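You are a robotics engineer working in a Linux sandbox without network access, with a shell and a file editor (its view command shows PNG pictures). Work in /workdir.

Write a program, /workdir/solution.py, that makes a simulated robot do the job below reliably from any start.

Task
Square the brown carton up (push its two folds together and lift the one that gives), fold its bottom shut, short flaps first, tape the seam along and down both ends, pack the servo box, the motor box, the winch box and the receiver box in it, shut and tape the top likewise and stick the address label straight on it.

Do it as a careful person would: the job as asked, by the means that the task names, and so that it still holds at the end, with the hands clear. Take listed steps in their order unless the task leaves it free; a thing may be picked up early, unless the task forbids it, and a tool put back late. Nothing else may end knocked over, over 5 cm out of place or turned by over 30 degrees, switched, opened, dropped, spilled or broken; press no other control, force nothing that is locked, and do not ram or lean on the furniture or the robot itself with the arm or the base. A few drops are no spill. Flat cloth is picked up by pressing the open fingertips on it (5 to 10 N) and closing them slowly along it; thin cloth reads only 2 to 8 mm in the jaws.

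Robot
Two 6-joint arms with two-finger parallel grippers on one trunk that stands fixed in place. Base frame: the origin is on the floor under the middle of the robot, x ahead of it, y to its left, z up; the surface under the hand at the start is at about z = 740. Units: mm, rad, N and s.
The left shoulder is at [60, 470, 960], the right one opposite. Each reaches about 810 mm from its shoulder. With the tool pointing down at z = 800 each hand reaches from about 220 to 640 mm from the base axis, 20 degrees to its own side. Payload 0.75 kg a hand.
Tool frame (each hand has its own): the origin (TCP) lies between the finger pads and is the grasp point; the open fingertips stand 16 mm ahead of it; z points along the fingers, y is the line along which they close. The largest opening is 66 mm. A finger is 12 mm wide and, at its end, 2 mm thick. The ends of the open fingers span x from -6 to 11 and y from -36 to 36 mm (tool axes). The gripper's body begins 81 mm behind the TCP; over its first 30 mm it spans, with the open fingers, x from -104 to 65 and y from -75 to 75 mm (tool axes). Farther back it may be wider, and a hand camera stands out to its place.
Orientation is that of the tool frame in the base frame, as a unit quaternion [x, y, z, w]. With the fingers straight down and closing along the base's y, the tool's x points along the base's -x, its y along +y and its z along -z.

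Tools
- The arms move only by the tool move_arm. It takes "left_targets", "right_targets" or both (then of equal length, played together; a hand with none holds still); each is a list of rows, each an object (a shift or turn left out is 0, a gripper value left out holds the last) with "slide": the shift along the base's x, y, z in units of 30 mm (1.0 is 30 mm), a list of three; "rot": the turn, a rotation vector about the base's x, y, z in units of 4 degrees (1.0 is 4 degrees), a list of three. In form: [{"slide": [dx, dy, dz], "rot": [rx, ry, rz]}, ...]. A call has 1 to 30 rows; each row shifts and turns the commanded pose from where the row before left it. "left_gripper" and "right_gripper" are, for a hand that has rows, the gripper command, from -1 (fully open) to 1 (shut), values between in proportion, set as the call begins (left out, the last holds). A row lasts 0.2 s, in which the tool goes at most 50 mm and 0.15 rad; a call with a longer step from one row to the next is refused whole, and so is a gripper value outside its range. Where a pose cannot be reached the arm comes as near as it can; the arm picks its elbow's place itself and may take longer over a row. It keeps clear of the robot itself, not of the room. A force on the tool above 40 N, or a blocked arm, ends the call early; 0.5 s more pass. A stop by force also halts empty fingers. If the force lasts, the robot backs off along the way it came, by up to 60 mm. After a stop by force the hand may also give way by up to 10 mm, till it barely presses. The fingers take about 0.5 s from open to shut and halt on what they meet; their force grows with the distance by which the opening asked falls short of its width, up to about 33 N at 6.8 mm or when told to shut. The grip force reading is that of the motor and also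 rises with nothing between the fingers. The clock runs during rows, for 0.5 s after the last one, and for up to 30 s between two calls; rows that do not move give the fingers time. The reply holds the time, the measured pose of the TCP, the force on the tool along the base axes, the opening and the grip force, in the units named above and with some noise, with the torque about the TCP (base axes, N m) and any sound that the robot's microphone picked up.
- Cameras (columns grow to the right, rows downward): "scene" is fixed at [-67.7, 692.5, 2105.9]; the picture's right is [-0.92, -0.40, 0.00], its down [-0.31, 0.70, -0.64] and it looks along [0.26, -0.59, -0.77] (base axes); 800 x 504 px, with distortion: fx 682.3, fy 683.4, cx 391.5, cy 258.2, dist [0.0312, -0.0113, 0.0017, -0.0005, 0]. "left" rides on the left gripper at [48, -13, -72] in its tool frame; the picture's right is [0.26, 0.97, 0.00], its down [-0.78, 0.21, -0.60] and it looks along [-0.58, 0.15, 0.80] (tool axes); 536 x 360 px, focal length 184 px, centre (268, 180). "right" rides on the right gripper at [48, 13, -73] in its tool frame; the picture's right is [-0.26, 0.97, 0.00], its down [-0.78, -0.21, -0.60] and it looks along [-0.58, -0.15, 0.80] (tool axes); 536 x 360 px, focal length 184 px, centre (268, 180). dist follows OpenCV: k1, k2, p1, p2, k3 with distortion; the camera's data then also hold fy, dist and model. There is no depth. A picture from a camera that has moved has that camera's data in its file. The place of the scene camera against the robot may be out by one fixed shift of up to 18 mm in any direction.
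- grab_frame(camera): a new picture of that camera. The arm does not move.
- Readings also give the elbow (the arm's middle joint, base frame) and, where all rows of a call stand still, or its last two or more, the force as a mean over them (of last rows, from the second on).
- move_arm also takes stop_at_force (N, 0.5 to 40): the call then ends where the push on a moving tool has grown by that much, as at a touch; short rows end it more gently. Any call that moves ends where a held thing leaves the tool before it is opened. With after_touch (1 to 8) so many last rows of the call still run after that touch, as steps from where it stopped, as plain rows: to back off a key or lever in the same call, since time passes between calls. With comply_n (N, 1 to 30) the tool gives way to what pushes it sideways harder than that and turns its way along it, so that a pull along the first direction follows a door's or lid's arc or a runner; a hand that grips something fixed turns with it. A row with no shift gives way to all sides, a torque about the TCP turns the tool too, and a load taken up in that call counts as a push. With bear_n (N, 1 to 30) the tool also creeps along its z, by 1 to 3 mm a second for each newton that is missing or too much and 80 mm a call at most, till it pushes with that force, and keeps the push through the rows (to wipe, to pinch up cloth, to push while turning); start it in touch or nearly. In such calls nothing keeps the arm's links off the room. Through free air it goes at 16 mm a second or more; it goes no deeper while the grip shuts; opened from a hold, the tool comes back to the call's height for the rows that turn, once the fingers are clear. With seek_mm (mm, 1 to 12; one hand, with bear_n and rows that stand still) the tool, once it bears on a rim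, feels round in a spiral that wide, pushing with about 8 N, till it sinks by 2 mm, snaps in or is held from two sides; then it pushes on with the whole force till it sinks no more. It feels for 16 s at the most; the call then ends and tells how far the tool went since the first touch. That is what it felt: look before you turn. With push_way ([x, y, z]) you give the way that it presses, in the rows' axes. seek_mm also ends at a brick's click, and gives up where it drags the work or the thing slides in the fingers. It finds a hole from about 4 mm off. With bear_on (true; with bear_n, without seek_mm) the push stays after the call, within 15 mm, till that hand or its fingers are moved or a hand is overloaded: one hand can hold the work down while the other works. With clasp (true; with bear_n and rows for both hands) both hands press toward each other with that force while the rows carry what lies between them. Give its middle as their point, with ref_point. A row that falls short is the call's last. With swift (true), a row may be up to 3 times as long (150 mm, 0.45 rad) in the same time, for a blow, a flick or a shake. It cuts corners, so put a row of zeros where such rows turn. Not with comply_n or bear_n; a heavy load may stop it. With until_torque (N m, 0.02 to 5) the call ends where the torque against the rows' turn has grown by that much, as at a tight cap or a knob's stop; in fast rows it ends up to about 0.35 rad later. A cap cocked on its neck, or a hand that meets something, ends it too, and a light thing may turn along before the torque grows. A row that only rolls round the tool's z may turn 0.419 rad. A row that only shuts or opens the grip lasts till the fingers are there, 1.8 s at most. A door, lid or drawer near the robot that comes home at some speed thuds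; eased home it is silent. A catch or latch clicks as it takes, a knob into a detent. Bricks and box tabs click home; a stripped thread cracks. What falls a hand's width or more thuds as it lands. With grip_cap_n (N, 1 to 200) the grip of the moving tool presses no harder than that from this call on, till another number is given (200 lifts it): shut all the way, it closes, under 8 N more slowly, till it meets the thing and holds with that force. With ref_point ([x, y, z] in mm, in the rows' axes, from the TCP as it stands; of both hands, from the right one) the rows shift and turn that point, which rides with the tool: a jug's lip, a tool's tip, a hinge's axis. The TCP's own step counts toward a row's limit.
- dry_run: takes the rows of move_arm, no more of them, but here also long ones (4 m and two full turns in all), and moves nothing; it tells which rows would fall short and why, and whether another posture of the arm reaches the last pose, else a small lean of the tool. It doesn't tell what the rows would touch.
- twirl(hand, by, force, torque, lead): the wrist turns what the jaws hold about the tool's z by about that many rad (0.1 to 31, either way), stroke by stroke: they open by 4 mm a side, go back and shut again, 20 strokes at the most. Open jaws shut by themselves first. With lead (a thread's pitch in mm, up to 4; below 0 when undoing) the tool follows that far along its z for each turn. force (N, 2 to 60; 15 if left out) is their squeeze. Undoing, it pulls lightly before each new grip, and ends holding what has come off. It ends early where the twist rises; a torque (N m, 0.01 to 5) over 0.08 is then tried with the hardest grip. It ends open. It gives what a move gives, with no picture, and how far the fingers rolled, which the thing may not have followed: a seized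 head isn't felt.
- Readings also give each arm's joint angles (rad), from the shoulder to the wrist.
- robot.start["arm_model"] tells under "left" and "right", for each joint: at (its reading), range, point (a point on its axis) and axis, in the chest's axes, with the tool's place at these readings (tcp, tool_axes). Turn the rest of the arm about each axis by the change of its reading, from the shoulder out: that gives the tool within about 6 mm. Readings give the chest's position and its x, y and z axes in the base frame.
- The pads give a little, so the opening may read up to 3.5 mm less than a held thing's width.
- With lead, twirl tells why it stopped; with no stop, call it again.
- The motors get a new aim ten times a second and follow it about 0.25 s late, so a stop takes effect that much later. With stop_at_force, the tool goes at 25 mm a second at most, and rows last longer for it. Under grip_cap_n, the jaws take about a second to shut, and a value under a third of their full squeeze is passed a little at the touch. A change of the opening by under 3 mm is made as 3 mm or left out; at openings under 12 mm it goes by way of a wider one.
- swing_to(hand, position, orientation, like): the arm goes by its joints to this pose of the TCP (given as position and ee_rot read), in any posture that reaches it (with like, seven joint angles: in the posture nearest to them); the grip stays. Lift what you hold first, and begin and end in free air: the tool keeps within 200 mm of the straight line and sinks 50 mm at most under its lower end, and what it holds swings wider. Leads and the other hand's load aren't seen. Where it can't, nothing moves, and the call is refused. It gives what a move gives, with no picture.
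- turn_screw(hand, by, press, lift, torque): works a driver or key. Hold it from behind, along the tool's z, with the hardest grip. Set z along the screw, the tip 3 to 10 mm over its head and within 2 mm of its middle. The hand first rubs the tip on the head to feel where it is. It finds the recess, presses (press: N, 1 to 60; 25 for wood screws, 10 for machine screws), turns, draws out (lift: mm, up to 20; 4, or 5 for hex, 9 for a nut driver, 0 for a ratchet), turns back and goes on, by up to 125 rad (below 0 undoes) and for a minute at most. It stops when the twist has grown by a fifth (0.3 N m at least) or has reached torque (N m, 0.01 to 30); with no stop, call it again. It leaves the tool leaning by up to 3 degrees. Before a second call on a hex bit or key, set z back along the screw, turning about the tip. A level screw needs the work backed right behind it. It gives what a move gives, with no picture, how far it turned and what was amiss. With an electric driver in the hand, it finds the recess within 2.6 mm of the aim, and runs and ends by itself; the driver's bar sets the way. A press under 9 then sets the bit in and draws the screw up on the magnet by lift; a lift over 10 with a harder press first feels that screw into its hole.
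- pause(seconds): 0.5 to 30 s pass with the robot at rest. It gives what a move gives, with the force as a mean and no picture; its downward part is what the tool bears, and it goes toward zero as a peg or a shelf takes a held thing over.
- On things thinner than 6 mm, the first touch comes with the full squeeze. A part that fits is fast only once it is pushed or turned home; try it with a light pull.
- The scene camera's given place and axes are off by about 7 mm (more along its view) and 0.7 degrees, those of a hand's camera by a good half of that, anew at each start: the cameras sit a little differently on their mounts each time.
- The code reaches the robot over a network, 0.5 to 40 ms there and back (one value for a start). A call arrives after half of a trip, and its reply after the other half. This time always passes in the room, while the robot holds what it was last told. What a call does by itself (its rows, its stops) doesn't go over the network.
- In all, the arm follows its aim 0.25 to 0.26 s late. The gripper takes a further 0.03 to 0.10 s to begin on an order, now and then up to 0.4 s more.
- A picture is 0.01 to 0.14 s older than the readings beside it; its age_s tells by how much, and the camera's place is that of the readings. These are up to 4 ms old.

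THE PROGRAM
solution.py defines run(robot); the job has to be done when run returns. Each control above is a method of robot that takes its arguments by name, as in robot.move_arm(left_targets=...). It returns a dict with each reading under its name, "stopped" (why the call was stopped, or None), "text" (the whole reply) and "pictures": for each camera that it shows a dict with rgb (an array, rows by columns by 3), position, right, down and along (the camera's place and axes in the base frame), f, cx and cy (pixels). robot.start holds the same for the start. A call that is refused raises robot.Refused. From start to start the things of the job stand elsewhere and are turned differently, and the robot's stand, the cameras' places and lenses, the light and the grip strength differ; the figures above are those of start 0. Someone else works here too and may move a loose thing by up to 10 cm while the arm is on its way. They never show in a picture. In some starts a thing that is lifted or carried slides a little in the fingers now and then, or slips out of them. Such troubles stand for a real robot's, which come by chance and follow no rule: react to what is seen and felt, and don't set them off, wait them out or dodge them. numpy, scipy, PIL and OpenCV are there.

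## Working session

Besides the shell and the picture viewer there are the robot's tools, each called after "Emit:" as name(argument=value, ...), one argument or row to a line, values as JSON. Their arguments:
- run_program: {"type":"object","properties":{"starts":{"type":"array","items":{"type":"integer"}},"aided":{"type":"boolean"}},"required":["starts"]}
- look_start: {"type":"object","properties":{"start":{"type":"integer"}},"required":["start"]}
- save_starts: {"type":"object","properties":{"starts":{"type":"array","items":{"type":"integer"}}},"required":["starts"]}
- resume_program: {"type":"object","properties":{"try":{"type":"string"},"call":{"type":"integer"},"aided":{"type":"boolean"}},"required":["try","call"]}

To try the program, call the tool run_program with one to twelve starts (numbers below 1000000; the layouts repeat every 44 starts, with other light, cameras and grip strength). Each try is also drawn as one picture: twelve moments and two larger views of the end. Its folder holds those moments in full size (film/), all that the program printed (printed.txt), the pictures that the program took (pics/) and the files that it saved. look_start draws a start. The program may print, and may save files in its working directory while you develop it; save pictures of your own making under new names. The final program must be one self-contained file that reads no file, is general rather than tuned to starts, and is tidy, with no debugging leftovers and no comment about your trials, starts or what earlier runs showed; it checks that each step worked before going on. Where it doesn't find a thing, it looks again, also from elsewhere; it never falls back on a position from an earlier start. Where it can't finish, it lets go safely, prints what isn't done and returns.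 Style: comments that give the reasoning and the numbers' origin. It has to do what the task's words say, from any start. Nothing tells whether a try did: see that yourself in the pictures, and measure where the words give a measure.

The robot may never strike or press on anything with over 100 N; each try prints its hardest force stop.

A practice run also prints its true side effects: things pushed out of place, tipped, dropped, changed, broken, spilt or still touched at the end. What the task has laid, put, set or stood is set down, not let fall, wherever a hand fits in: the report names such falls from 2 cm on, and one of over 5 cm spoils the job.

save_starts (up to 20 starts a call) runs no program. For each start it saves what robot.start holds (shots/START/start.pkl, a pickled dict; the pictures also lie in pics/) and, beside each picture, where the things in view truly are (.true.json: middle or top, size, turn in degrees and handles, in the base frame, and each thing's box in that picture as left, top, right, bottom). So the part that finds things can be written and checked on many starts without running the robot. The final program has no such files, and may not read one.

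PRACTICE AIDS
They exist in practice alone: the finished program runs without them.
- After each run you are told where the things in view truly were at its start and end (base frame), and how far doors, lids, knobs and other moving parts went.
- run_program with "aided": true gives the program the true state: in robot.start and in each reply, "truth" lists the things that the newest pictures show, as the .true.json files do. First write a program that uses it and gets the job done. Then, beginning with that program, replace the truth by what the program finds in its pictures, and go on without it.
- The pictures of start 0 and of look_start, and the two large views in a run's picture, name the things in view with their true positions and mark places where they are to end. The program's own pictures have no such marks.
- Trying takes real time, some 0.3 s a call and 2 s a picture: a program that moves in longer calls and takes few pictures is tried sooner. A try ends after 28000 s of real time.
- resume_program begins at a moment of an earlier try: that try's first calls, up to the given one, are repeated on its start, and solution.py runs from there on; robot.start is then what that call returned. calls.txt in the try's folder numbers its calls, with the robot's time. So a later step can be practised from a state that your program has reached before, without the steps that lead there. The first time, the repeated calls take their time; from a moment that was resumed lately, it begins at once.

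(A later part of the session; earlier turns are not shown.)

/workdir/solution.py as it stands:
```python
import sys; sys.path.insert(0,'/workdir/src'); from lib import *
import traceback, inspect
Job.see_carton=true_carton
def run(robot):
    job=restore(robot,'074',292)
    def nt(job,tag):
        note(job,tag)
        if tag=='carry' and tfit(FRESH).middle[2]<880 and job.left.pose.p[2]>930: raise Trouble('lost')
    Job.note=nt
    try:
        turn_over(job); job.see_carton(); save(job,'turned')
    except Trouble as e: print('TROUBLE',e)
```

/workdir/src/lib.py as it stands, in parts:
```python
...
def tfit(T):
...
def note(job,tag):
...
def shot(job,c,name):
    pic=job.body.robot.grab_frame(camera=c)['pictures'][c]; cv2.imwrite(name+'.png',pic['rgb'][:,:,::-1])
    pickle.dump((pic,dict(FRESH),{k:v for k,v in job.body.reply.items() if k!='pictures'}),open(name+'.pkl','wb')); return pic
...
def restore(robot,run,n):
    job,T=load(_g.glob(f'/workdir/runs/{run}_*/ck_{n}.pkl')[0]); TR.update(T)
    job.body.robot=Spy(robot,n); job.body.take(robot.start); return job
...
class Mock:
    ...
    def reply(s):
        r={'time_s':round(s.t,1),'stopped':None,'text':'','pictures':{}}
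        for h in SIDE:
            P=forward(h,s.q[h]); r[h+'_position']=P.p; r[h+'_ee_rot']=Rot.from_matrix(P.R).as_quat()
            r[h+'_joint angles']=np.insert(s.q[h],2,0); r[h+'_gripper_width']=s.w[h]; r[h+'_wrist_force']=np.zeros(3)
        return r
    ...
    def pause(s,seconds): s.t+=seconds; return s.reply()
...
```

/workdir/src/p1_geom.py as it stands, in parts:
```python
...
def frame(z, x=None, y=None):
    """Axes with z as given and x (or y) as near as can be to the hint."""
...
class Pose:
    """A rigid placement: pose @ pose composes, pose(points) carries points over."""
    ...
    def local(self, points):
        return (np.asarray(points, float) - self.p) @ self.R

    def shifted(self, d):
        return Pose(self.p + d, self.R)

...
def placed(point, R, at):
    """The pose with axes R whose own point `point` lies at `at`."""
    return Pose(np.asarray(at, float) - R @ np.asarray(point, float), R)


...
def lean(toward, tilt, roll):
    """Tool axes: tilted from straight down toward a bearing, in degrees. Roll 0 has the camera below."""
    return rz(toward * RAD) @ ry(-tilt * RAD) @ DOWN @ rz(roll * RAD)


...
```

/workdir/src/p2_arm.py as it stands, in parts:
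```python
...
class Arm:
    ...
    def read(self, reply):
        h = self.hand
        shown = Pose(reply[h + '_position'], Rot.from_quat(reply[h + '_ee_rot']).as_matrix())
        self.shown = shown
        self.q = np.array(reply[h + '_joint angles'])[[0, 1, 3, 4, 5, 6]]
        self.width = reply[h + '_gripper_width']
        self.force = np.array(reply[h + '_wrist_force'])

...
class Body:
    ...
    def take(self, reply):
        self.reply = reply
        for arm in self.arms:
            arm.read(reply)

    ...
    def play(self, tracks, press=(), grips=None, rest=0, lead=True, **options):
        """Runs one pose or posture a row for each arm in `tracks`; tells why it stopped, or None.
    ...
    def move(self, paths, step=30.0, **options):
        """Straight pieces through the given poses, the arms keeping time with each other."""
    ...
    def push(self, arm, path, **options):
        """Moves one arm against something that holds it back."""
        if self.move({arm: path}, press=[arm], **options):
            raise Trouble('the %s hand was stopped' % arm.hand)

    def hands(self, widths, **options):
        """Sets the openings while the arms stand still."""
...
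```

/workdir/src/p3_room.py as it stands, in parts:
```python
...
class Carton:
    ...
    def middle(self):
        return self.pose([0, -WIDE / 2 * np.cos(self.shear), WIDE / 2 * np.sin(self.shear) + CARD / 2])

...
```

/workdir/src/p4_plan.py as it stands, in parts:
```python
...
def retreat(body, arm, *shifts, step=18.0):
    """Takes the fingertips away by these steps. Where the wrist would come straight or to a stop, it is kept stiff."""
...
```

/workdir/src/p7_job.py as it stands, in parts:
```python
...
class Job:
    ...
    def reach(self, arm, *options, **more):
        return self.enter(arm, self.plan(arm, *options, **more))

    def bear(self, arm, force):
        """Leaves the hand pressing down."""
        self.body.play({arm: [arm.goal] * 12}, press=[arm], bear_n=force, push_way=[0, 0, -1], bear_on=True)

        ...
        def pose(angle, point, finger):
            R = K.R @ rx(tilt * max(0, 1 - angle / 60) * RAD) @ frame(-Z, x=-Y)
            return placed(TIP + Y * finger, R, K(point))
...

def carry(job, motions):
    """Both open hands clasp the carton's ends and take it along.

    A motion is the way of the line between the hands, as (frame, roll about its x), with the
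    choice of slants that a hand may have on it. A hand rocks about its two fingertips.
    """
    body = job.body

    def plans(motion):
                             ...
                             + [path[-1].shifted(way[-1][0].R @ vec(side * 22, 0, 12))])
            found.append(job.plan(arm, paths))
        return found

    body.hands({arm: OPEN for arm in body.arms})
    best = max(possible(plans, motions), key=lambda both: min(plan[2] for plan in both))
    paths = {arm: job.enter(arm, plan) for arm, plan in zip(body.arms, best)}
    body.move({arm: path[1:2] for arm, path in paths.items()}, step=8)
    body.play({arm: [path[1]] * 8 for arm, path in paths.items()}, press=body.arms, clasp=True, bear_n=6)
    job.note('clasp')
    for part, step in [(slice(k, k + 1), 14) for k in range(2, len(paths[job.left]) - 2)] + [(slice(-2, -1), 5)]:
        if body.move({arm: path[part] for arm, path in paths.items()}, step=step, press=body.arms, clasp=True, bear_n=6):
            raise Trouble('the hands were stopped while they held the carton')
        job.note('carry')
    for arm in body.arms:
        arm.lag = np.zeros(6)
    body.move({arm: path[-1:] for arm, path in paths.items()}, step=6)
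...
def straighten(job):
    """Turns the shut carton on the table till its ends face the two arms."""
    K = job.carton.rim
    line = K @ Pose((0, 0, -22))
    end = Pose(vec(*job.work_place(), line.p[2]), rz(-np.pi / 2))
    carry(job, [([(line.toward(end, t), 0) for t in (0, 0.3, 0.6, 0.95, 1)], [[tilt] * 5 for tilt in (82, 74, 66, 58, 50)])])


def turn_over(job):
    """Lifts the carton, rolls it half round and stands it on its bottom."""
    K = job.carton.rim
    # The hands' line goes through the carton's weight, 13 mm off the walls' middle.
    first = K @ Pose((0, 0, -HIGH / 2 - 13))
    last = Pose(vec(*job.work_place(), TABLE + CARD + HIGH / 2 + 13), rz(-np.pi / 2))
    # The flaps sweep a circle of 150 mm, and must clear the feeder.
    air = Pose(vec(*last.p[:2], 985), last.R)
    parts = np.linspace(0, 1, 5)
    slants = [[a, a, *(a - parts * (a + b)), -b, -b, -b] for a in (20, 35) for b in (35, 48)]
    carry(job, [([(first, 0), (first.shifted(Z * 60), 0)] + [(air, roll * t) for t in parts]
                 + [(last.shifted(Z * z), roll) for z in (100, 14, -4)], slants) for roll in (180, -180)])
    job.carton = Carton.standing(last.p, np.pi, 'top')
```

Emit:
resume_program(
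  try="074_start1",
  call=292,
  aided=true,
)

```text
start 1: the program ran to its end; ended at 436 s after 16 calls; force stops 0; side effects: none; picture: runs/075_start1/film.png
truly, at the start (base frame, mm): brown carton middle [395.0, -148.0, 742.0], turned -90.0 degrees; servo box middle [289.0, 159.0, 765.0], turned -96.0 degrees; brown carton inside top [350.0, -148.0, 828.0], turned -90.0 degrees; motor box middle [279.0, 59.0, 769.0], turned -96.0 degrees; winch box middle [382.0, 149.0, 767.0], turned -96.0 degrees; receiver box middle [372.0, 50.0, 761.0], turned -96.0 degrees; address label middle [519.0, 82.0, 815.0], turned -90.0 degrees; goods board middle [331.0, 104.0, 744.0], turned -96.0 degrees; brown carton back wall middle [395.0, -318.0, 752.0], turned to 178.0 degrees (shut 90.0, open 0.0); brown carton back bottom flap middle [301.0, -318.0, 752.0], turned to 0.0 degrees (shut 90.0, open 0.0); brown carton left wall middle [395.0, -113.0, 749.0], turned to 2.0 degrees (shut 90.0, open 0.0); brown carton front bottom flap middle [301.0, -148.0, 742.0], turned to 0.0 degrees (shut 90.0, open 0.0); brown carton left bottom flap middle [305.0, -113.0, 749.0], turned to 0.0 degrees (shut 90.0, open 0.0); brown carton right wall middle [395.0, -353.0, 745.0], turned to 2.0 degrees (shut 90.0, open 0.0); brown carton right bottom flap middle [305.0, -353.0, 745.0], turned to -0.0 degrees (shut 90.0, open 0.0); brown carton back top flap middle [489.0, -318.0, 752.0], turned to 0.0 degrees (shut 90.0, open 0.0)
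truly, at the end (base frame, mm): brown carton middle [305.0, -150.0, 876.0], turned -94.0 degrees; servo box middle [289.0, 160.0, 765.0], turned -96.0 degrees; brown carton inside top [392.0, -156.0, 921.0], turned -94.0 degrees; motor box middle [278.0, 62.0, 769.0], turned -96.0 degrees; winch box middle [382.0, 150.0, 767.0], turned -96.0 degrees; address label middle [519.0, 82.0, 815.0], turned -90.0 degrees; brown carton right bottom flap middle [385.0, -232.0, 923.0], turned to 89.9 degrees (shut 90.0, open 0.0); brown carton left bottom flap middle [399.0, -76.0, 923.0], turned to 89.9 degrees (shut 90.0, open 0.0); brown carton right wall middle [383.0, -276.0, 876.0], turned to 91.5 degrees (shut 90.0, open 0.0); brown carton left wall middle [401.0, -33.0, 876.0], turned to 91.5 degrees (shut 90.0, open 0.0); brown carton front bottom flap middle [348.0, -153.0, 927.0], turned to 90.1 degrees (shut 90.0, open 0.0); brown carton back bottom flap middle [436.0, -155.0, 927.0], turned to 90.1 degrees (shut 90.0, open 0.0); brown carton left top flap middle [401.0, -33.0, 787.0], turned to 0.5 degrees (shut 90.0, open 0.0); brown carton right top flap middle [383.0, -276.0, 787.0], turned to -0.0 degrees (shut 90.0, open 0.0); brown carton back wall middle [479.0, -158.0, 876.0], turned to 88.5 degrees (shut 90.0, open 0.0); brown carton front top flap middle [306.0, -150.0, 783.0], turned to 1.1 degrees (shut 90.0, open 0.0)
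truly, parts that move: brown carton back wall turns from 90 (shut) to 0 (open) degrees: 178 at the start, 88.5 to 178 on the way, 88.5 at the end; brown carton back bottom flap turns from 90 (shut) to 0 (open) degrees: 0 at the start, 0 to 90.3 on the way, 90.1 at the end; brown carton left wall turns from 90 (shut) to 0 (open) degrees: 2 at the start, 2 to 91.5 on the way, 91.5 at the end; brown carton front bottom flap turns from 90 (shut) to 0 (open) degrees: 0 at the start, 0 to 90.3 on the way, 90.1 at the end; brown carton left bottom flap turns from 90 (shut) to 0 (open) degrees: 0 at the start, 0 to 90 on the way, 89.9 at the end; brown carton right wall turns from 90 (shut) to 0 (open) degrees: 2 at the start, 2 to 91.5 on the way, 91.5 at the end; brown carton right bottom flap turns from 90 (shut) to 0 (open) degrees: -0 at the start, -0 to 90 on the way, 89.9 at the end; brown carton back top flap turns from 90 (shut) to 0 (open) degrees: 0 at the start, -0.4 to 0.1 on the way, -0 at the end
   left room 15 (-95, 55, -180) slack 154 q5 0.7
   right room 15 (85, 55, 180) slack 274 q5 1.1
  301 clasp L[-126,4,-61] F[-11,-2,-1] R[128,0,-67] F[11,6,-5] C[331,-158,876] yaw -7 pitch 90 W92 fb=90 lb=90 bb=90 rb=90
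  303 carry L[-128,7,-14] F[-11,-2,-7] R[126,5,-4] F[9,0,-8] C[332,-158,878] yaw -7 pitch 89 W92 fb=90 lb=90 bb=90 rb=90
  305 carry L[-126,3,43] F[-19,-1,-8] R[126,21,58] F[15,1,-6] C[337,-163,933] yaw -2 pitch 86 W92 fb=90 lb=90 bb=90 rb=90
  307 carry L[-108,-10,52] F[2,0,4] R[110,13,57] F[-1,1,4] C[392,-154,876] yaw -4 pitch 90 W92 fb=90 lb=90 bb=90 rb=90
TROUBLE lost
```

```bash
cd /workdir; python3 - <<'E'
s=open('src/p7_job.py').read()
s=s.replace("def carry(job, motions):","def carry(job, motions, force):").replace("clasp=True, bear_n=6","clasp=True, bear_n=force")
s=s.replace("for tilt in (82, 74, 66, 58, 50)])])","for tilt in (82, 74, 66, 58, 50)])], 3)").replace("carry(job, [([(first, 0), (first.shifted(Z * 60), 0)]","carry(job, [([(first, 0), (first.shifted(Z * 60), 0)]").replace("slants) for roll in (180, -180)])","slants) for roll in (180, -180)], 18)")
open('src/p7_job.py','w').write(s)
s=open('solution.py').read()
s=s.replace("        note(job,tag)\n","""        job.body.robot.grab_frame(camera='scene'); c=tfit(FRESH); M=Pose(c.middle,c.pose.R)
        print('  ',job.body.robot.n,tag,I(c.middle),'roll',round(np.arctan2(-M.R[0,0],-M.R[2,0])/RAD),*[I(M.local(a.pose(TIP)))+I(a.force) for a in job.body.arms],cs(c).split(' W')[1])
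""")
open('solution.py','w').write(s)
E
```

```text
(no output)
```

Emit:
resume_program(
  try="074_start1",
  call=292,
  aided=true,
)

```text
start 1: the program ran to its end; ended at 439 s after 20 calls; force stops 0; side effects: none; picture: runs/076_start1/film.png
truly, at the start (base frame, mm): brown carton middle [395.0, -148.0, 742.0], turned -90.0 degrees; servo box middle [289.0, 159.0, 765.0], turned -96.0 degrees; brown carton inside top [350.0, -148.0, 828.0], turned -90.0 degrees; motor box middle [279.0, 59.0, 769.0], turned -96.0 degrees; winch box middle [382.0, 149.0, 767.0], turned -96.0 degrees; receiver box middle [372.0, 50.0, 761.0], turned -96.0 degrees; address label middle [519.0, 82.0, 815.0], turned -90.0 degrees; goods board middle [331.0, 104.0, 744.0], turned -96.0 degrees; brown carton back wall middle [395.0, -318.0, 752.0], turned to 178.0 degrees (shut 90.0, open 0.0); brown carton back bottom flap middle [301.0, -318.0, 752.0], turned to 0.0 degrees (shut 90.0, open 0.0); brown carton left wall middle [395.0, -113.0, 749.0], turned to 2.0 degrees (shut 90.0, open 0.0); brown carton front bottom flap middle [301.0, -148.0, 742.0], turned to 0.0 degrees (shut 90.0, open 0.0); brown carton left bottom flap middle [305.0, -113.0, 749.0], turned to 0.0 degrees (shut 90.0, open 0.0); brown carton right wall middle [395.0, -353.0, 745.0], turned to 2.0 degrees (shut 90.0, open 0.0); brown carton right bottom flap middle [305.0, -353.0, 745.0], turned to -0.0 degrees (shut 90.0, open 0.0); brown carton back top flap middle [489.0, -318.0, 752.0], turned to 0.0 degrees (shut 90.0, open 0.0)
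truly, at the end (base frame, mm): brown carton middle [318.0, -156.0, 876.0], turned -88.0 degrees; servo box middle [289.0, 160.0, 765.0], turned -96.0 degrees; brown carton inside top [404.0, -153.0, 921.0], turned -88.0 degrees; motor box middle [278.0, 62.0, 769.0], turned -96.0 degrees; winch box middle [382.0, 150.0, 767.0], turned -96.0 degrees; receiver box middle [372.0, 51.0, 761.0], turned -96.0 degrees; address label middle [519.0, 82.0, 815.0], turned -90.0 degrees; brown carton left bottom flap middle [403.0, -72.0, 923.0], turned to 89.9 degrees (shut 90.0, open 0.0); brown carton right bottom flap middle [405.0, -230.0, 923.0], turned to 89.9 degrees (shut 90.0, open 0.0); brown carton front bottom flap middle [361.0, -155.0, 927.0], turned to 90.1 degrees (shut 90.0, open 0.0); brown carton left wall middle [401.0, -29.0, 876.0], turned to 91.5 degrees (shut 90.0, open 0.0); brown carton right wall middle [408.0, -273.0, 876.0], turned to 91.5 degrees (shut 90.0, open 0.0); brown carton back bottom flap middle [448.0, -147.0, 927.0], turned to 90.1 degrees (shut 90.0, open 0.0); brown carton left top flap middle [401.0, -30.0, 787.0], turned to 0.5 degrees (shut 90.0, open 0.0); brown carton right top flap middle [408.0, -273.0, 787.0], turned to 0.0 degrees (shut 90.0, open 0.0); brown carton back wall middle [491.0, -146.0, 876.0], turned to 88.5 degrees (shut 90.0, open 0.0)
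truly, parts that move: brown carton back wall turns from 90 (shut) to 0 (open) degrees: 178 at the start, 88.5 to 178 on the way, 88.5 at the end; brown carton back bottom flap turns from 90 (shut) to 0 (open) degrees: 0 at the start, 0 to 90.2 on the way, 90.1 at the end; brown carton left wall turns from 90 (shut) to 0 (open) degrees: 2 at the start, 2 to 91.6 on the way, 91.5 at the end; brown carton front bottom flap turns from 90 (shut) to 0 (open) degrees: 0 at the start, 0 to 90.2 on the way, 90.1 at the end; brown carton left bottom flap turns from 90 (shut) to 0 (open) degrees: 0 at the start, 0 to 89.9 on the way, 89.9 at the end; brown carton right wall turns from 90 (shut) to 0 (open) degrees: 2 at the start, 2 to 91.5 on the way, 91.5 at the end; brown carton right bottom flap turns from 90 (shut) to 0 (open) degrees: -0 at the start, -0 to 89.9 on the way, 89.9 at the end; brown carton back top flap turns from 90 (shut) to 0 (open) degrees: 0 at the start, 0 to 0 on the way, 0 at the end
   left room 15 (-95, 55, -180) slack 154 q5 0.7
   right room 15 (85, 55, 180) slack 274 q5 1.1
   306 clasp [332,-154,876] roll 0 [14,126,8][-3,24,2] [20,-127,5][5,-20,-7] 92 ft=2 fb=90 lb=90 bb=90 rb=90
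   308 carry [333,-156,883] roll 0 [-26,126,16][0,29,-10] [-29,-127,12][-2,-23,-6] 92 ft=2 fb=90 lb=90 bb=90 rb=90
   310 carry [340,-163,925] roll -1 [-45,128,18][0,36,-13] [-41,-126,13][1,-31,-2] 92 ft=2 fb=90 lb=90 bb=90 rb=90
   312 carry [404,-151,876] roll 0 [-104,85,-67][2,-2,4] [-106,-101,-71][2,0,5] 92 ft=2 fb=90 lb=90 bb=90 rb=90
TROUBLE lost
```

```bash
cd /workdir
cat > solution.py <<'E'
import sys; sys.path.insert(0,'/workdir/src'); from lib import *
Job.see_carton=true_carton
def run(robot):
    job=restore(robot,'074',292); b=job.body; L,R=b.arms
    def nt(tag):
        b.robot.grab_frame(camera='scene'); c=tfit(FRESH); K=c.rim
        print('  ',tag,I(c.middle),round(c.yaw/RAD),*[I(K.local(a.pose(TIP)))+I(a.force@K.R) for a in b.arms])
    K=job.carton.rim
    b.hands({R:0})
    p=job.reach(R,[[placed(TIP,K.R@lean(90,0,r),K([0,-45,z])) for z in (30,6)] for r in (0,180)])
    b.go(R,p[1],step=8); job.bear(R,8); nt('bear')
    b.push(R,[R.goal.shifted(K.R@vec(40,0,0))],step=4,bear_n=8,push_way=[0,0,-1]); nt('drag +40')
    b.push(R,[R.goal.shifted(K.R@vec(-40,0,0))],step=4,bear_n=8,push_way=[0,0,-1]); nt('drag -40')
    retreat(b,R,Z*60); job.see_carton(); K=job.carton.rim; b.hands({R:OPEN})
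    P={}
    for a in b.arms:
        s=-SIDE[a.hand]
        P[a]=job.reach(a,[[placed(TIP,K.R@ry(-s*t*RAD)@frame(-s*X,y=f*Y),K([s*(126+o),0,-70])) for o in (25,0)] for f in (1,-1) for t in (8,15)])
    b.move({a:P[a][1:] for a in b.arms},step=6); nt('at')
    b.move({a:[P[a][1].shifted(K.R[:,0]*SIDE[a.hand]*14)] for a in b.arms},step=4,press=b.arms); nt('squeeze')
    for k in range(3):
        b.move({a:[a.goal.shifted(Z*15)] for a in b.arms},step=2,press=b.arms); nt('up')
    b.take(b.robot.pause(seconds=4)); nt('wait'); shot(job,'right','r'); shot(job,'left','l')
E
```

```text
(no output)
```

Emit:
resume_program(
  try="074_start1",
  call=292,
  aided=true,
)

```text
start 1: the program ran to its end; ended at 461 s after 35 calls; force stops 1, the hardest at 40 N; side effects: post carton right is still touched; post carton left is still touched; picture: runs/077_start1/film.png
truly, at the start (base frame, mm): brown carton middle [395.0, -148.0, 742.0], turned -90.0 degrees; servo box middle [289.0, 159.0, 765.0], turned -96.0 degrees; brown carton inside top [350.0, -148.0, 828.0], turned -90.0 degrees; motor box middle [279.0, 59.0, 769.0], turned -96.0 degrees; winch box middle [382.0, 149.0, 767.0], turned -96.0 degrees; receiver box middle [372.0, 50.0, 761.0], turned -96.0 degrees; address label middle [519.0, 82.0, 815.0], turned -90.0 degrees; goods board middle [331.0, 104.0, 744.0], turned -96.0 degrees; brown carton back wall middle [395.0, -318.0, 752.0], turned to 178.0 degrees (shut 90.0, open 0.0); brown carton back bottom flap middle [301.0, -318.0, 752.0], turned to 0.0 degrees (shut 90.0, open 0.0); brown carton left wall middle [395.0, -113.0, 749.0], turned to 2.0 degrees (shut 90.0, open 0.0); brown carton front bottom flap middle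 [301.0, -148.0, 742.0], turned to 0.0 degrees (shut 90.0, open 0.0); brown carton left bottom flap middle [305.0, -113.0, 749.0], turned to 0.0 degrees (shut 90.0, open 0.0); brown carton right wall middle [395.0, -353.0, 745.0], turned to 2.0 degrees (shut 90.0, open 0.0); brown carton right bottom flap middle [305.0, -353.0, 745.0], turned to -0.0 degrees (shut 90.0, open 0.0); brown carton back top flap middle [489.0, -318.0, 752.0], turned to 0.0 degrees (shut 90.0, open 0.0)
truly, at the end (base frame, mm): brown carton middle [255.0, -154.0, 897.0], turned -98.0 degrees; servo box middle [289.0, 160.0, 765.0], turned -96.0 degrees; brown carton inside top [344.0, -166.0, 934.0], turned -98.0 degrees; motor box middle [278.0, 62.0, 769.0], turned -96.0 degrees; winch box middle [382.0, 150.0, 767.0], turned -96.0 degrees; address label middle [519.0, 82.0, 815.0], turned -90.0 degrees; brown carton left wall middle [358.0, -43.0, 890.0], turned to 91.5 degrees (shut 90.0, open 0.0); brown carton right wall middle [324.0, -284.0, 889.0], turned to 91.5 degrees (shut 90.0, open 0.0); brown carton right bottom flap middle [333.0, -242.0, 936.0], turned to 89.9 degrees (shut 90.0, open 0.0); brown carton left bottom flap middle [357.0, -86.0, 937.0], turned to 89.9 degrees (shut 90.0, open 0.0); brown carton left top flap middle [350.0, -41.0, 801.0], turned to 0.5 degrees (shut 90.0, open 0.0); brown carton right top flap middle [316.0, -282.0, 799.0], turned to -0.0 degrees (shut 90.0, open 0.0); brown carton front bottom flap middle [302.0, -161.0, 944.0], turned to 90.1 degrees (shut 90.0, open 0.0); brown carton back bottom flap middle [388.0, -168.0, 936.0], turned to 90.1 degrees (shut 90.0, open 0.0); brown carton back wall middle [427.0, -173.0, 882.0], turned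 to 88.5 degrees (shut 90.0, open 0.0); brown carton front top flap middle [246.0, -152.0, 804.0], turned to -0.6 degrees (shut 90.0, open 0.0)
truly, parts that move: brown carton back wall turns from 90 (shut) to 0 (open) degrees: 178 at the start, 88.5 to 178 on the way, 88.5 at the end; brown carton back bottom flap turns from 90 (shut) to 0 (open) degrees: 0 at the start, 0 to 90.2 on the way, 90.1 at the end; brown carton left wall turns from 90 (shut) to 0 (open) degrees: 2 at the start, 2 to 91.5 on the way, 91.5 at the end; brown carton front bottom flap turns from 90 (shut) to 0 (open) degrees: 0 at the start, 0 to 90.2 on the way, 90.1 at the end; brown carton left bottom flap turns from 90 (shut) to 0 (open) degrees: 0 at the start, 0 to 89.9 on the way, 89.9 at the end; brown carton right wall turns from 90 (shut) to 0 (open) degrees: 2 at the start, 2 to 91.5 on the way, 91.5 at the end; brown carton right bottom flap turns from 90 (shut) to 0 (open) degrees: -0 at the start, -0 to 89.9 on the way, 89.9 at the end; brown carton back top flap turns from 90 (shut) to 0 (open) degrees: 0 at the start, 0 to 1.6 on the way, 1.6 at the end
   right room 15 (0, 0, 5) slack 161 q5 1.3
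   bear [334,-159,876] -6 [-154,-15,41][4,3,-3] [-6,-40,1][-2,1,10]
   drag +40 [324,-196,876] -5 [-193,-7,43][5,2,-2] [-5,-40,1][-13,3,13]
   drag -40 [331,-164,876] -5 [-160,-11,43][6,5,0] [-5,-41,0][15,-4,13]
  see C[332,-164,876] yaw -5 pitch 90 W92 fb=90 lb=90 bt=2 bb=90 rb=90
   left room 15 (-95, 75, 0) slack 178 q5 1.0
   right room 15 (85, 75, 180) slack 354 q5 1.3
   at [332,-165,876] -5 [-124,3,-68][-10,-8,4] [128,-3,-70][2,6,-10]
   >>316 stopped in row 4 (left hand): the force on the tool passed its limit at 40  L[ 5. -2. -0.] R[-1. -2.  3.]
   squeeze [346,-164,876] -7 [-125,3,-68][2,6,0] [128,-3,-70][2,0,3]
   up [344,-163,876] -7 [-126,1,-61][6,9,-8] [128,-5,-56][-1,5,-10]
   up [338,-162,876] -8 [-125,5,-45][6,10,-8] [127,3,-41][1,8,-9]
   up [341,-163,888] -8 [-126,6,-41][1,2,-8] [127,5,-38][0,5,-9]
   wait [341,-163,890] -8 [-126,7,-41][0,4,-6] [127,5,-38][1,5,-9]
```

```bash
cd /workdir; cat > solution.py <<'E'
import sys; sys.path.insert(0,'/workdir/src'); from lib import *
Job.see_carton=true_carton
def run(robot):
    job=restore(robot,'074',292); b=job.body; L,R=b.arms
    def nt(tag):
        b.robot.grab_frame(camera='scene'); c=tfit(FRESH); K=c.rim
        print('  ',tag,I(c.middle),round(c.yaw/RAD),*[I(K.local(a.pose(TIP)))+I(a.force@K.R) for a in b.arms])
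    for t,step in ((15,2),(35,2),(35,12)):
        job.see_carton(); K=job.carton.rim
        P={}
        for a in b.arms:
            s=-SIDE[a.hand]
            P[a]=job.reach(a,[[placed(TIP,K.R@ry(-s*t*RAD)@frame(-s*X,y=f*Y),K([s*(124+t/7+o),0,-66])) for o in (20,0)] for f in (1,-1)])
        b.move({a:P[a][1:] for a in b.arms},step=6)
        o=dict(press=b.arms,clasp=True,bear_n=10)
        b.play({a:[P[a][1]]*8 for a in b.arms},**o); nt('clasp')
        for k in range(2):
            b.move({a:[a.goal.shifted(Z*20)] for a in b.arms},step=step,**o); nt('up')
        b.take(b.robot.pause(seconds=3)); nt('wait')
        h=tfit(FRESH).middle[2]-876
        b.move({a:[a.goal.shifted(-Z*(h+12))] for a in b.arms},step=4,**o); nt('down')
        for a in b.arms: a.lag*=0
        b.move({a:[a.pose.shifted(-K.R[:,0]*SIDE[a.hand]*30)] for a in b.arms},step=6)
E
```

```text
(no output)
```

Emit:
resume_program(
  try="074_start1",
  call=292,
  aided=true,
)

```text
start 1: the program ran to its end; ended at 475 s after 59 calls; force stops 0; side effects: none; picture: runs/078_start1/film.png
truly, at the start (base frame, mm): brown carton middle [395.0, -148.0, 742.0], turned -90.0 degrees; servo box middle [289.0, 159.0, 765.0], turned -96.0 degrees; brown carton inside top [350.0, -148.0, 828.0], turned -90.0 degrees; motor box middle [279.0, 59.0, 769.0], turned -96.0 degrees; winch box middle [382.0, 149.0, 767.0], turned -96.0 degrees; receiver box middle [372.0, 50.0, 761.0], turned -96.0 degrees; address label middle [519.0, 82.0, 815.0], turned -90.0 degrees; goods board middle [331.0, 104.0, 744.0], turned -96.0 degrees; brown carton back wall middle [395.0, -318.0, 752.0], turned to 178.0 degrees (shut 90.0, open 0.0); brown carton back bottom flap middle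 [301.0, -318.0, 752.0], turned to 0.0 degrees (shut 90.0, open 0.0); brown carton left wall middle [395.0, -113.0, 749.0], turned to 2.0 degrees (shut 90.0, open 0.0); brown carton front bottom flap middle [301.0, -148.0, 742.0], turned to 0.0 degrees (shut 90.0, open 0.0); brown carton left bottom flap middle [305.0, -113.0, 749.0], turned to 0.0 degrees (shut 90.0, open 0.0); brown carton right wall middle [395.0, -353.0, 745.0], turned to 2.0 degrees (shut 90.0, open 0.0); brown carton right bottom flap middle [305.0, -353.0, 745.0], turned to -0.0 degrees (shut 90.0, open 0.0); brown carton back top flap middle [489.0, -318.0, 752.0], turned to 0.0 degrees (shut 90.0, open 0.0)
truly, at the end (base frame, mm): brown carton middle [257.0, -139.0, 876.0], turned -101.0 degrees; servo box middle [289.0, 160.0, 765.0], turned -96.0 degrees; brown carton inside top [342.0, -156.0, 921.0], turned -101.0 degrees; motor box middle [278.0, 62.0, 769.0], turned -96.0 degrees; winch box middle [382.0, 150.0, 767.0], turned -96.0 degrees; address label middle [519.0, 82.0, 815.0], turned -90.0 degrees; brown carton left wall middle [365.0, -33.0, 876.0], turned to 91.5 degrees (shut 90.0, open 0.0); brown carton right wall middle [320.0, -273.0, 876.0], turned to 91.5 degrees (shut 90.0, open 0.0); brown carton left top flap middle [365.0, -34.0, 787.0], turned to 0.5 degrees (shut 90.0, open 0.0); brown carton right bottom flap middle [327.0, -230.0, 923.0], turned to 89.7 degrees (shut 90.0, open 0.0); brown carton left bottom flap middle [358.0, -76.0, 923.0], turned to 89.7 degrees (shut 90.0, open 0.0); brown carton right top flap middle [320.0, -273.0, 787.0], turned to -0.0 degrees (shut 90.0, open 0.0); goods board middle [331.0, 105.0, 744.0], turned -96.0 degrees;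 brown carton front bottom flap middle [299.0, -147.0, 927.0], turned to 90.0 degrees (shut 90.0, open 0.0); brown carton back bottom flap middle [386.0, -159.0, 927.0], turned to 89.9 degrees (shut 90.0, open 0.0); brown carton back wall middle [428.0, -167.0, 876.0], turned to 88.5 degrees (shut 90.0, open 0.0)
truly, parts that move: brown carton back wall turns from 90 (shut) to 0 (open) degrees: 178 at the start, 88.5 to 178 on the way, 88.5 at the end; brown carton back bottom flap turns from 90 (shut) to 0 (open) degrees: 0 at the start, 0 to 90.2 on the way, 89.9 at the end; brown carton left wall turns from 90 (shut) to 0 (open) degrees: 2 at the start, 2 to 91.6 on the way, 91.5 at the end; brown carton front bottom flap turns from 90 (shut) to 0 (open) degrees: 0 at the start, 0 to 90.2 on the way, 90 at the end; brown carton left bottom flap turns from 90 (shut) to 0 (open) degrees: 0 at the start, 0 to 89.9 on the way, 89.7 at the end; brown carton right wall turns from 90 (shut) to 0 (open) degrees: 2 at the start, 2 to 91.5 on the way, 91.5 at the end; brown carton right bottom flap turns from 90 (shut) to 0 (open) degrees: -0 at the start, -0 to 89.9 on the way, 89.7 at the end; brown carton back top flap turns from 90 (shut) to 0 (open) degrees: 0 at the start, 0 to 0 on the way, 0 at the end
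  see C[332,-159,876] yaw -6 pitch 90 W92 ft=2 fb=90 lb=90 bb=90 rb=90
   left room 15 (-96, 75, 0) slack 179 q5 1.0
   right room 15 (84, 75, -180) slack 361 q5 1.3
   clasp [341,-156,877] -7 [-123,-1,-66][-16,-7,7] [127,-2,-66][13,-4,-5]
   up [338,-152,886] -7 [-122,-2,-76][-14,6,-11] [127,-2,-56][19,4,-8]
   up [341,-153,896] -7 [-122,-4,-71][-16,5,-12] [126,-2,-47][21,7,-6]
   wait [341,-153,896] -7 [-122,-5,-71][-16,6,-11] [126,-3,-47][21,6,-6]
   down [345,-158,878] -7 [-124,-7,-56][-18,-6,9] [127,-2,-64][16,-6,7]
  see C[342,-160,876] yaw -7 pitch 90 W92 ft=2 fb=90 lb=90 bb=90 rb=90
   left room 15 (-97, 55, 0) slack 148 q5 0.7
   right room 15 (83, 55, -180) slack 360 q5 1.0
   clasp [343,-155,878] -9 [-124,1,-76][-16,-8,4] [128,5,-69][12,8,-6]
   up [343,-156,878] -9 [-125,12,-59][-19,-3,-8] [127,14,-50][17,-1,-8]
   up [342,-157,880] -9 [-126,13,-41][-20,-4,-9] [127,14,-32][18,0,-8]
   wait [342,-157,880] -9 [-126,15,-38][-18,2,-7] [127,15,-31][18,2,-7]
   down [342,-155,878] -9 [-125,12,-56][-17,4,4] [128,9,-51][20,2,6]
  see C[342,-157,876] yaw -9 pitch 90 W92 ft=2 fb=90 lb=90 bb=90 rb=90
   left room 15 (-99, 55, 0) slack 143 q5 0.8
   right room 15 (81, 55, 180) slack 369 q5 1.0
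   clasp [343,-151,876] -10 [-125,3,-68][-18,-7,1] [128,7,-69][15,1,-6]
   up [343,-151,880] -10 [-125,7,-68][-17,-3,-8] [127,7,-54][15,-1,-8]
   up [343,-152,883] -10 [-126,10,-54][-21,-3,-8] [126,8,-37][18,-1,-8]
   wait [343,-152,883] -10 [-126,11,-51][-20,-1,-8] [126,8,-36][18,1,-7]
   down [343,-150,881] -11 [-125,9,-68][-16,5,5] [128,3,-59][21,3,6]
```

```bash
cd /workdir; cat > solution.py <<'E'
import sys; sys.path.insert(0,'/workdir/src'); from lib import *
Job.see_carton=true_carton
def run(robot):
    job=restore(robot,'074',292); b=job.body; L,R=b.arms
    def nt(tag):
        b.robot.grab_frame(camera='scene'); c=tfit(FRESH); K=c.rim
        print('  ',tag,I(c.middle),round(c.yaw/RAD),I(K.local(R.pose(TIP))),(R.force@K.R).round(1),np.round(b.reply['right_ft_torque'],2))
    K=job.carton.rim; retreat(b,L,Z*80)
    # push the end wall with the right hand: free, then in contact
    P=job.reach(R,[[placed(TIP,K.R@ry(-20*RAD)@frame(-X,y=f*Y),K([x,0,-66])) for x in (190,170)] for f in (1,-1)])
    for k in range(6):
        b.go(R,P[0].shifted(-K.R[:,0]*15*(k+1)),step=3); nt('push')
    b.go(R,P[0],step=10)
    # press down on the rim and slide up: friction of one fingertip against a held carton
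    job.see_carton(); K=job.carton.rim; b.hands({L:0})
    p=job.reach(L,[[placed(TIP,K.R@lean(0,35,r),K([-60,0,z])) for z in (30,6)] for r in (0,180)]); b.go(L,p[1],step=8); job.bear(L,25)
    P=job.reach(R,[[placed(TIP,K.R@ry(-35*RAD)@frame(-X,y=f*Y),K([x,0,-90])) for x in (150,135)] for f in (1,-1)])
    b.go(R,P[1],step=5)
    for d in (25,25,-25,-25): b.go(R,R.goal.shifted(Z*d),step=3); nt('free %d'%d)
    o=dict(bear_n=5,push_way=(-K.R[:,0]).tolist())
    b.push(R,[R.goal]*8,**o); nt('on')
    for d in (25,25,-25,-25): b.push(R,[R.goal.shifted(Z*d)],step=3,**o); nt('rub %d'%d)
E
```

```text
(no output)
```

Emit:
resume_program(
  try="074_start1",
  call=292,
  aided=true,
)

```text
start 1: the program ran to its end; ended at 466 s after 50 calls; force stops 0; side effects: post carton right is still touched; post carton front bottom is still touched; picture: runs/079_start1/film.png
truly, at the start (base frame, mm): brown carton middle [395.0, -148.0, 742.0], turned -90.0 degrees; servo box middle [289.0, 159.0, 765.0], turned -96.0 degrees; brown carton inside top [350.0, -148.0, 828.0], turned -90.0 degrees; motor box middle [279.0, 59.0, 769.0], turned -96.0 degrees; winch box middle [382.0, 149.0, 767.0], turned -96.0 degrees; receiver box middle [372.0, 50.0, 761.0], turned -96.0 degrees; address label middle [519.0, 82.0, 815.0], turned -90.0 degrees; goods board middle [331.0, 104.0, 744.0], turned -96.0 degrees; brown carton back wall middle [395.0, -318.0, 752.0], turned to 178.0 degrees (shut 90.0, open 0.0); brown carton back bottom flap middle [301.0, -318.0, 752.0], turned to 0.0 degrees (shut 90.0, open 0.0); brown carton left wall middle [395.0, -113.0, 749.0], turned to 2.0 degrees (shut 90.0, open 0.0); brown carton front bottom flap middle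 [301.0, -148.0, 742.0], turned to 0.0 degrees (shut 90.0, open 0.0); brown carton left bottom flap middle [305.0, -113.0, 749.0], turned to 0.0 degrees (shut 90.0, open 0.0); brown carton right wall middle [395.0, -353.0, 745.0], turned to 2.0 degrees (shut 90.0, open 0.0); brown carton right bottom flap middle [305.0, -353.0, 745.0], turned to -0.0 degrees (shut 90.0, open 0.0); brown carton back top flap middle [489.0, -318.0, 752.0], turned to 0.0 degrees (shut 90.0, open 0.0)
truly, at the end (base frame, mm): brown carton middle [259.0, -132.0, 876.0], turned -97.0 degrees; servo box middle [289.0, 160.0, 765.0], turned -96.0 degrees; brown carton inside top [345.0, -142.0, 921.0], turned -97.0 degrees; motor box middle [278.0, 62.0, 769.0], turned -96.0 degrees; winch box middle [382.0, 150.0, 767.0], turned -96.0 degrees; receiver box middle [372.0, 51.0, 761.0], turned -96.0 degrees; address label middle [519.0, 82.0, 815.0], turned -90.0 degrees; brown carton left bottom flap middle [356.0, -62.0, 923.0], turned to 90.0 degrees (shut 90.0, open 0.0); brown carton right wall middle [331.0, -261.0, 876.0], turned to 91.7 degrees (shut 90.0, open 0.0); brown carton right top flap middle [330.0, -261.0, 786.0], turned to -0.0 degrees (shut 90.0, open 0.0); brown carton back bottom flap middle [389.0, -143.0, 927.0], turned to 90.0 degrees (shut 90.0, open 0.0); brown carton front bottom flap middle [302.0, -137.0, 927.0], turned to 90.3 degrees (shut 90.0, open 0.0); brown carton left wall middle [360.0, -19.0, 876.0], turned to 91.7 degrees (shut 90.0, open 0.0); brown carton right bottom flap middle [334.0, -218.0, 923.0], turned to 90.0 degrees (shut 90.0, open 0.0); brown carton back wall middle [432.0, -148.0, 876.0], turned to 88.4 degrees (shut 90.0, open 0.0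); brown carton left top flap middle [360.0, -19.0, 786.0], turned to 0.5 degrees (shut 90.0, open 0.0)
truly, parts that move: brown carton back wall turns from 90 (shut) to 0 (open) degrees: 178 at the start, 88.4 to 178 on the way, 88.4 at the end; brown carton back bottom flap turns from 90 (shut) to 0 (open) degrees: 0 at the start, 0 to 90.2 on the way, 90 at the end; brown carton left wall turns from 90 (shut) to 0 (open) degrees: 2 at the start, 2 to 91.7 on the way, 91.7 at the end; brown carton front bottom flap turns from 90 (shut) to 0 (open) degrees: 0 at the start, 0 to 90.3 on the way, 90.3 at the end; brown carton left bottom flap turns from 90 (shut) to 0 (open) degrees: 0 at the start, 0 to 90 on the way, 90 at the end; brown carton right wall turns from 90 (shut) to 0 (open) degrees: 2 at the start, 2 to 91.7 on the way, 91.7 at the end; brown carton right bottom flap turns from 90 (shut) to 0 (open) degrees: -0 at the start, -0 to 90 on the way, 90 at the end; brown carton back top flap turns from 90 (shut) to 0 (open) degrees: 0 at the start, 0 to 0 on the way, -0 at the end
   right room 15 (85, 70, 180) slack 355 q5 1.3
   push [332,-159,876] -6 [174,-2,-67] [ 2.7  4.8 -8. ] [0.2 0.  0.1]
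   push [332,-159,876] -6 [159,0,-68] [ 1.7  2.7 -4. ] [-0.1  0.   0. ]
   push [332,-159,876] -6 [144,4,-67] [ 1.  -1.4 -6.5] [ 0.2 -0.1  0.1]
   push [332,-159,876] -6 [129,-2,-68] [ 0.3  6.6 -8.5] [0.2 0.  0.1]
   push [332,-146,876] -7 [127,7,-67] [ 2.9 -5.9  5. ] [0.3 0.  0.1]
   push [334,-131,876] -7 [126,7,-67] [ 2.5 -4.4  2. ] [0.2 0.  0.1]
  see C[333,-131,876] yaw -7 pitch 90 W92 fb=90 lb=90 bb=90 rb=90
   left room 15 (-97, 35, 0) slack 63 q5 1.0
   right room 15 (83, 55, 180) slack 368 q5 0.9
   free 25 [345,-140,876] -7 [129,-11,-65] [ 2.8 -0.7 -9.6] [-0.2 -0.1 -0. ]
   free 25 [345,-140,876] -7 [129,-12,-40] [ 7.8  0.4 -8.3] [-0.1 -0.1  0. ]
   free -25 [345,-140,876] -7 [129,-15,-67] [7.1 2.7 4.1] [0.2 0.1 0.5]
   free -25 [345,-140,876] -7 [129,-9,-92] [ 5.2 -5.6  4.6] [-0.2 -0.1  0.2]
   on [345,-140,876] -7 [129,-14,-90] [ 6.5  7.7 -7.8] [-0.2 -0.   0.3]
   rub 25 [345,-140,876] -7 [128,-9,-63] [ 7.2 -0.4 -9.1] [-0.2 -0.1  0.1]
   rub 25 [345,-140,876] -7 [128,-9,-38] [ 7.   0.1 -9.1] [-0.2 -0.1  0. ]
   rub -25 [345,-140,876] -7 [129,-15,-68] [9.1 0.8 4.9] [0.2 0.1 0.5]
   rub -25 [345,-140,876] -7 [129,-14,-92] [7.6 2.4 5.2] [0.2 0.1 0.4]
```

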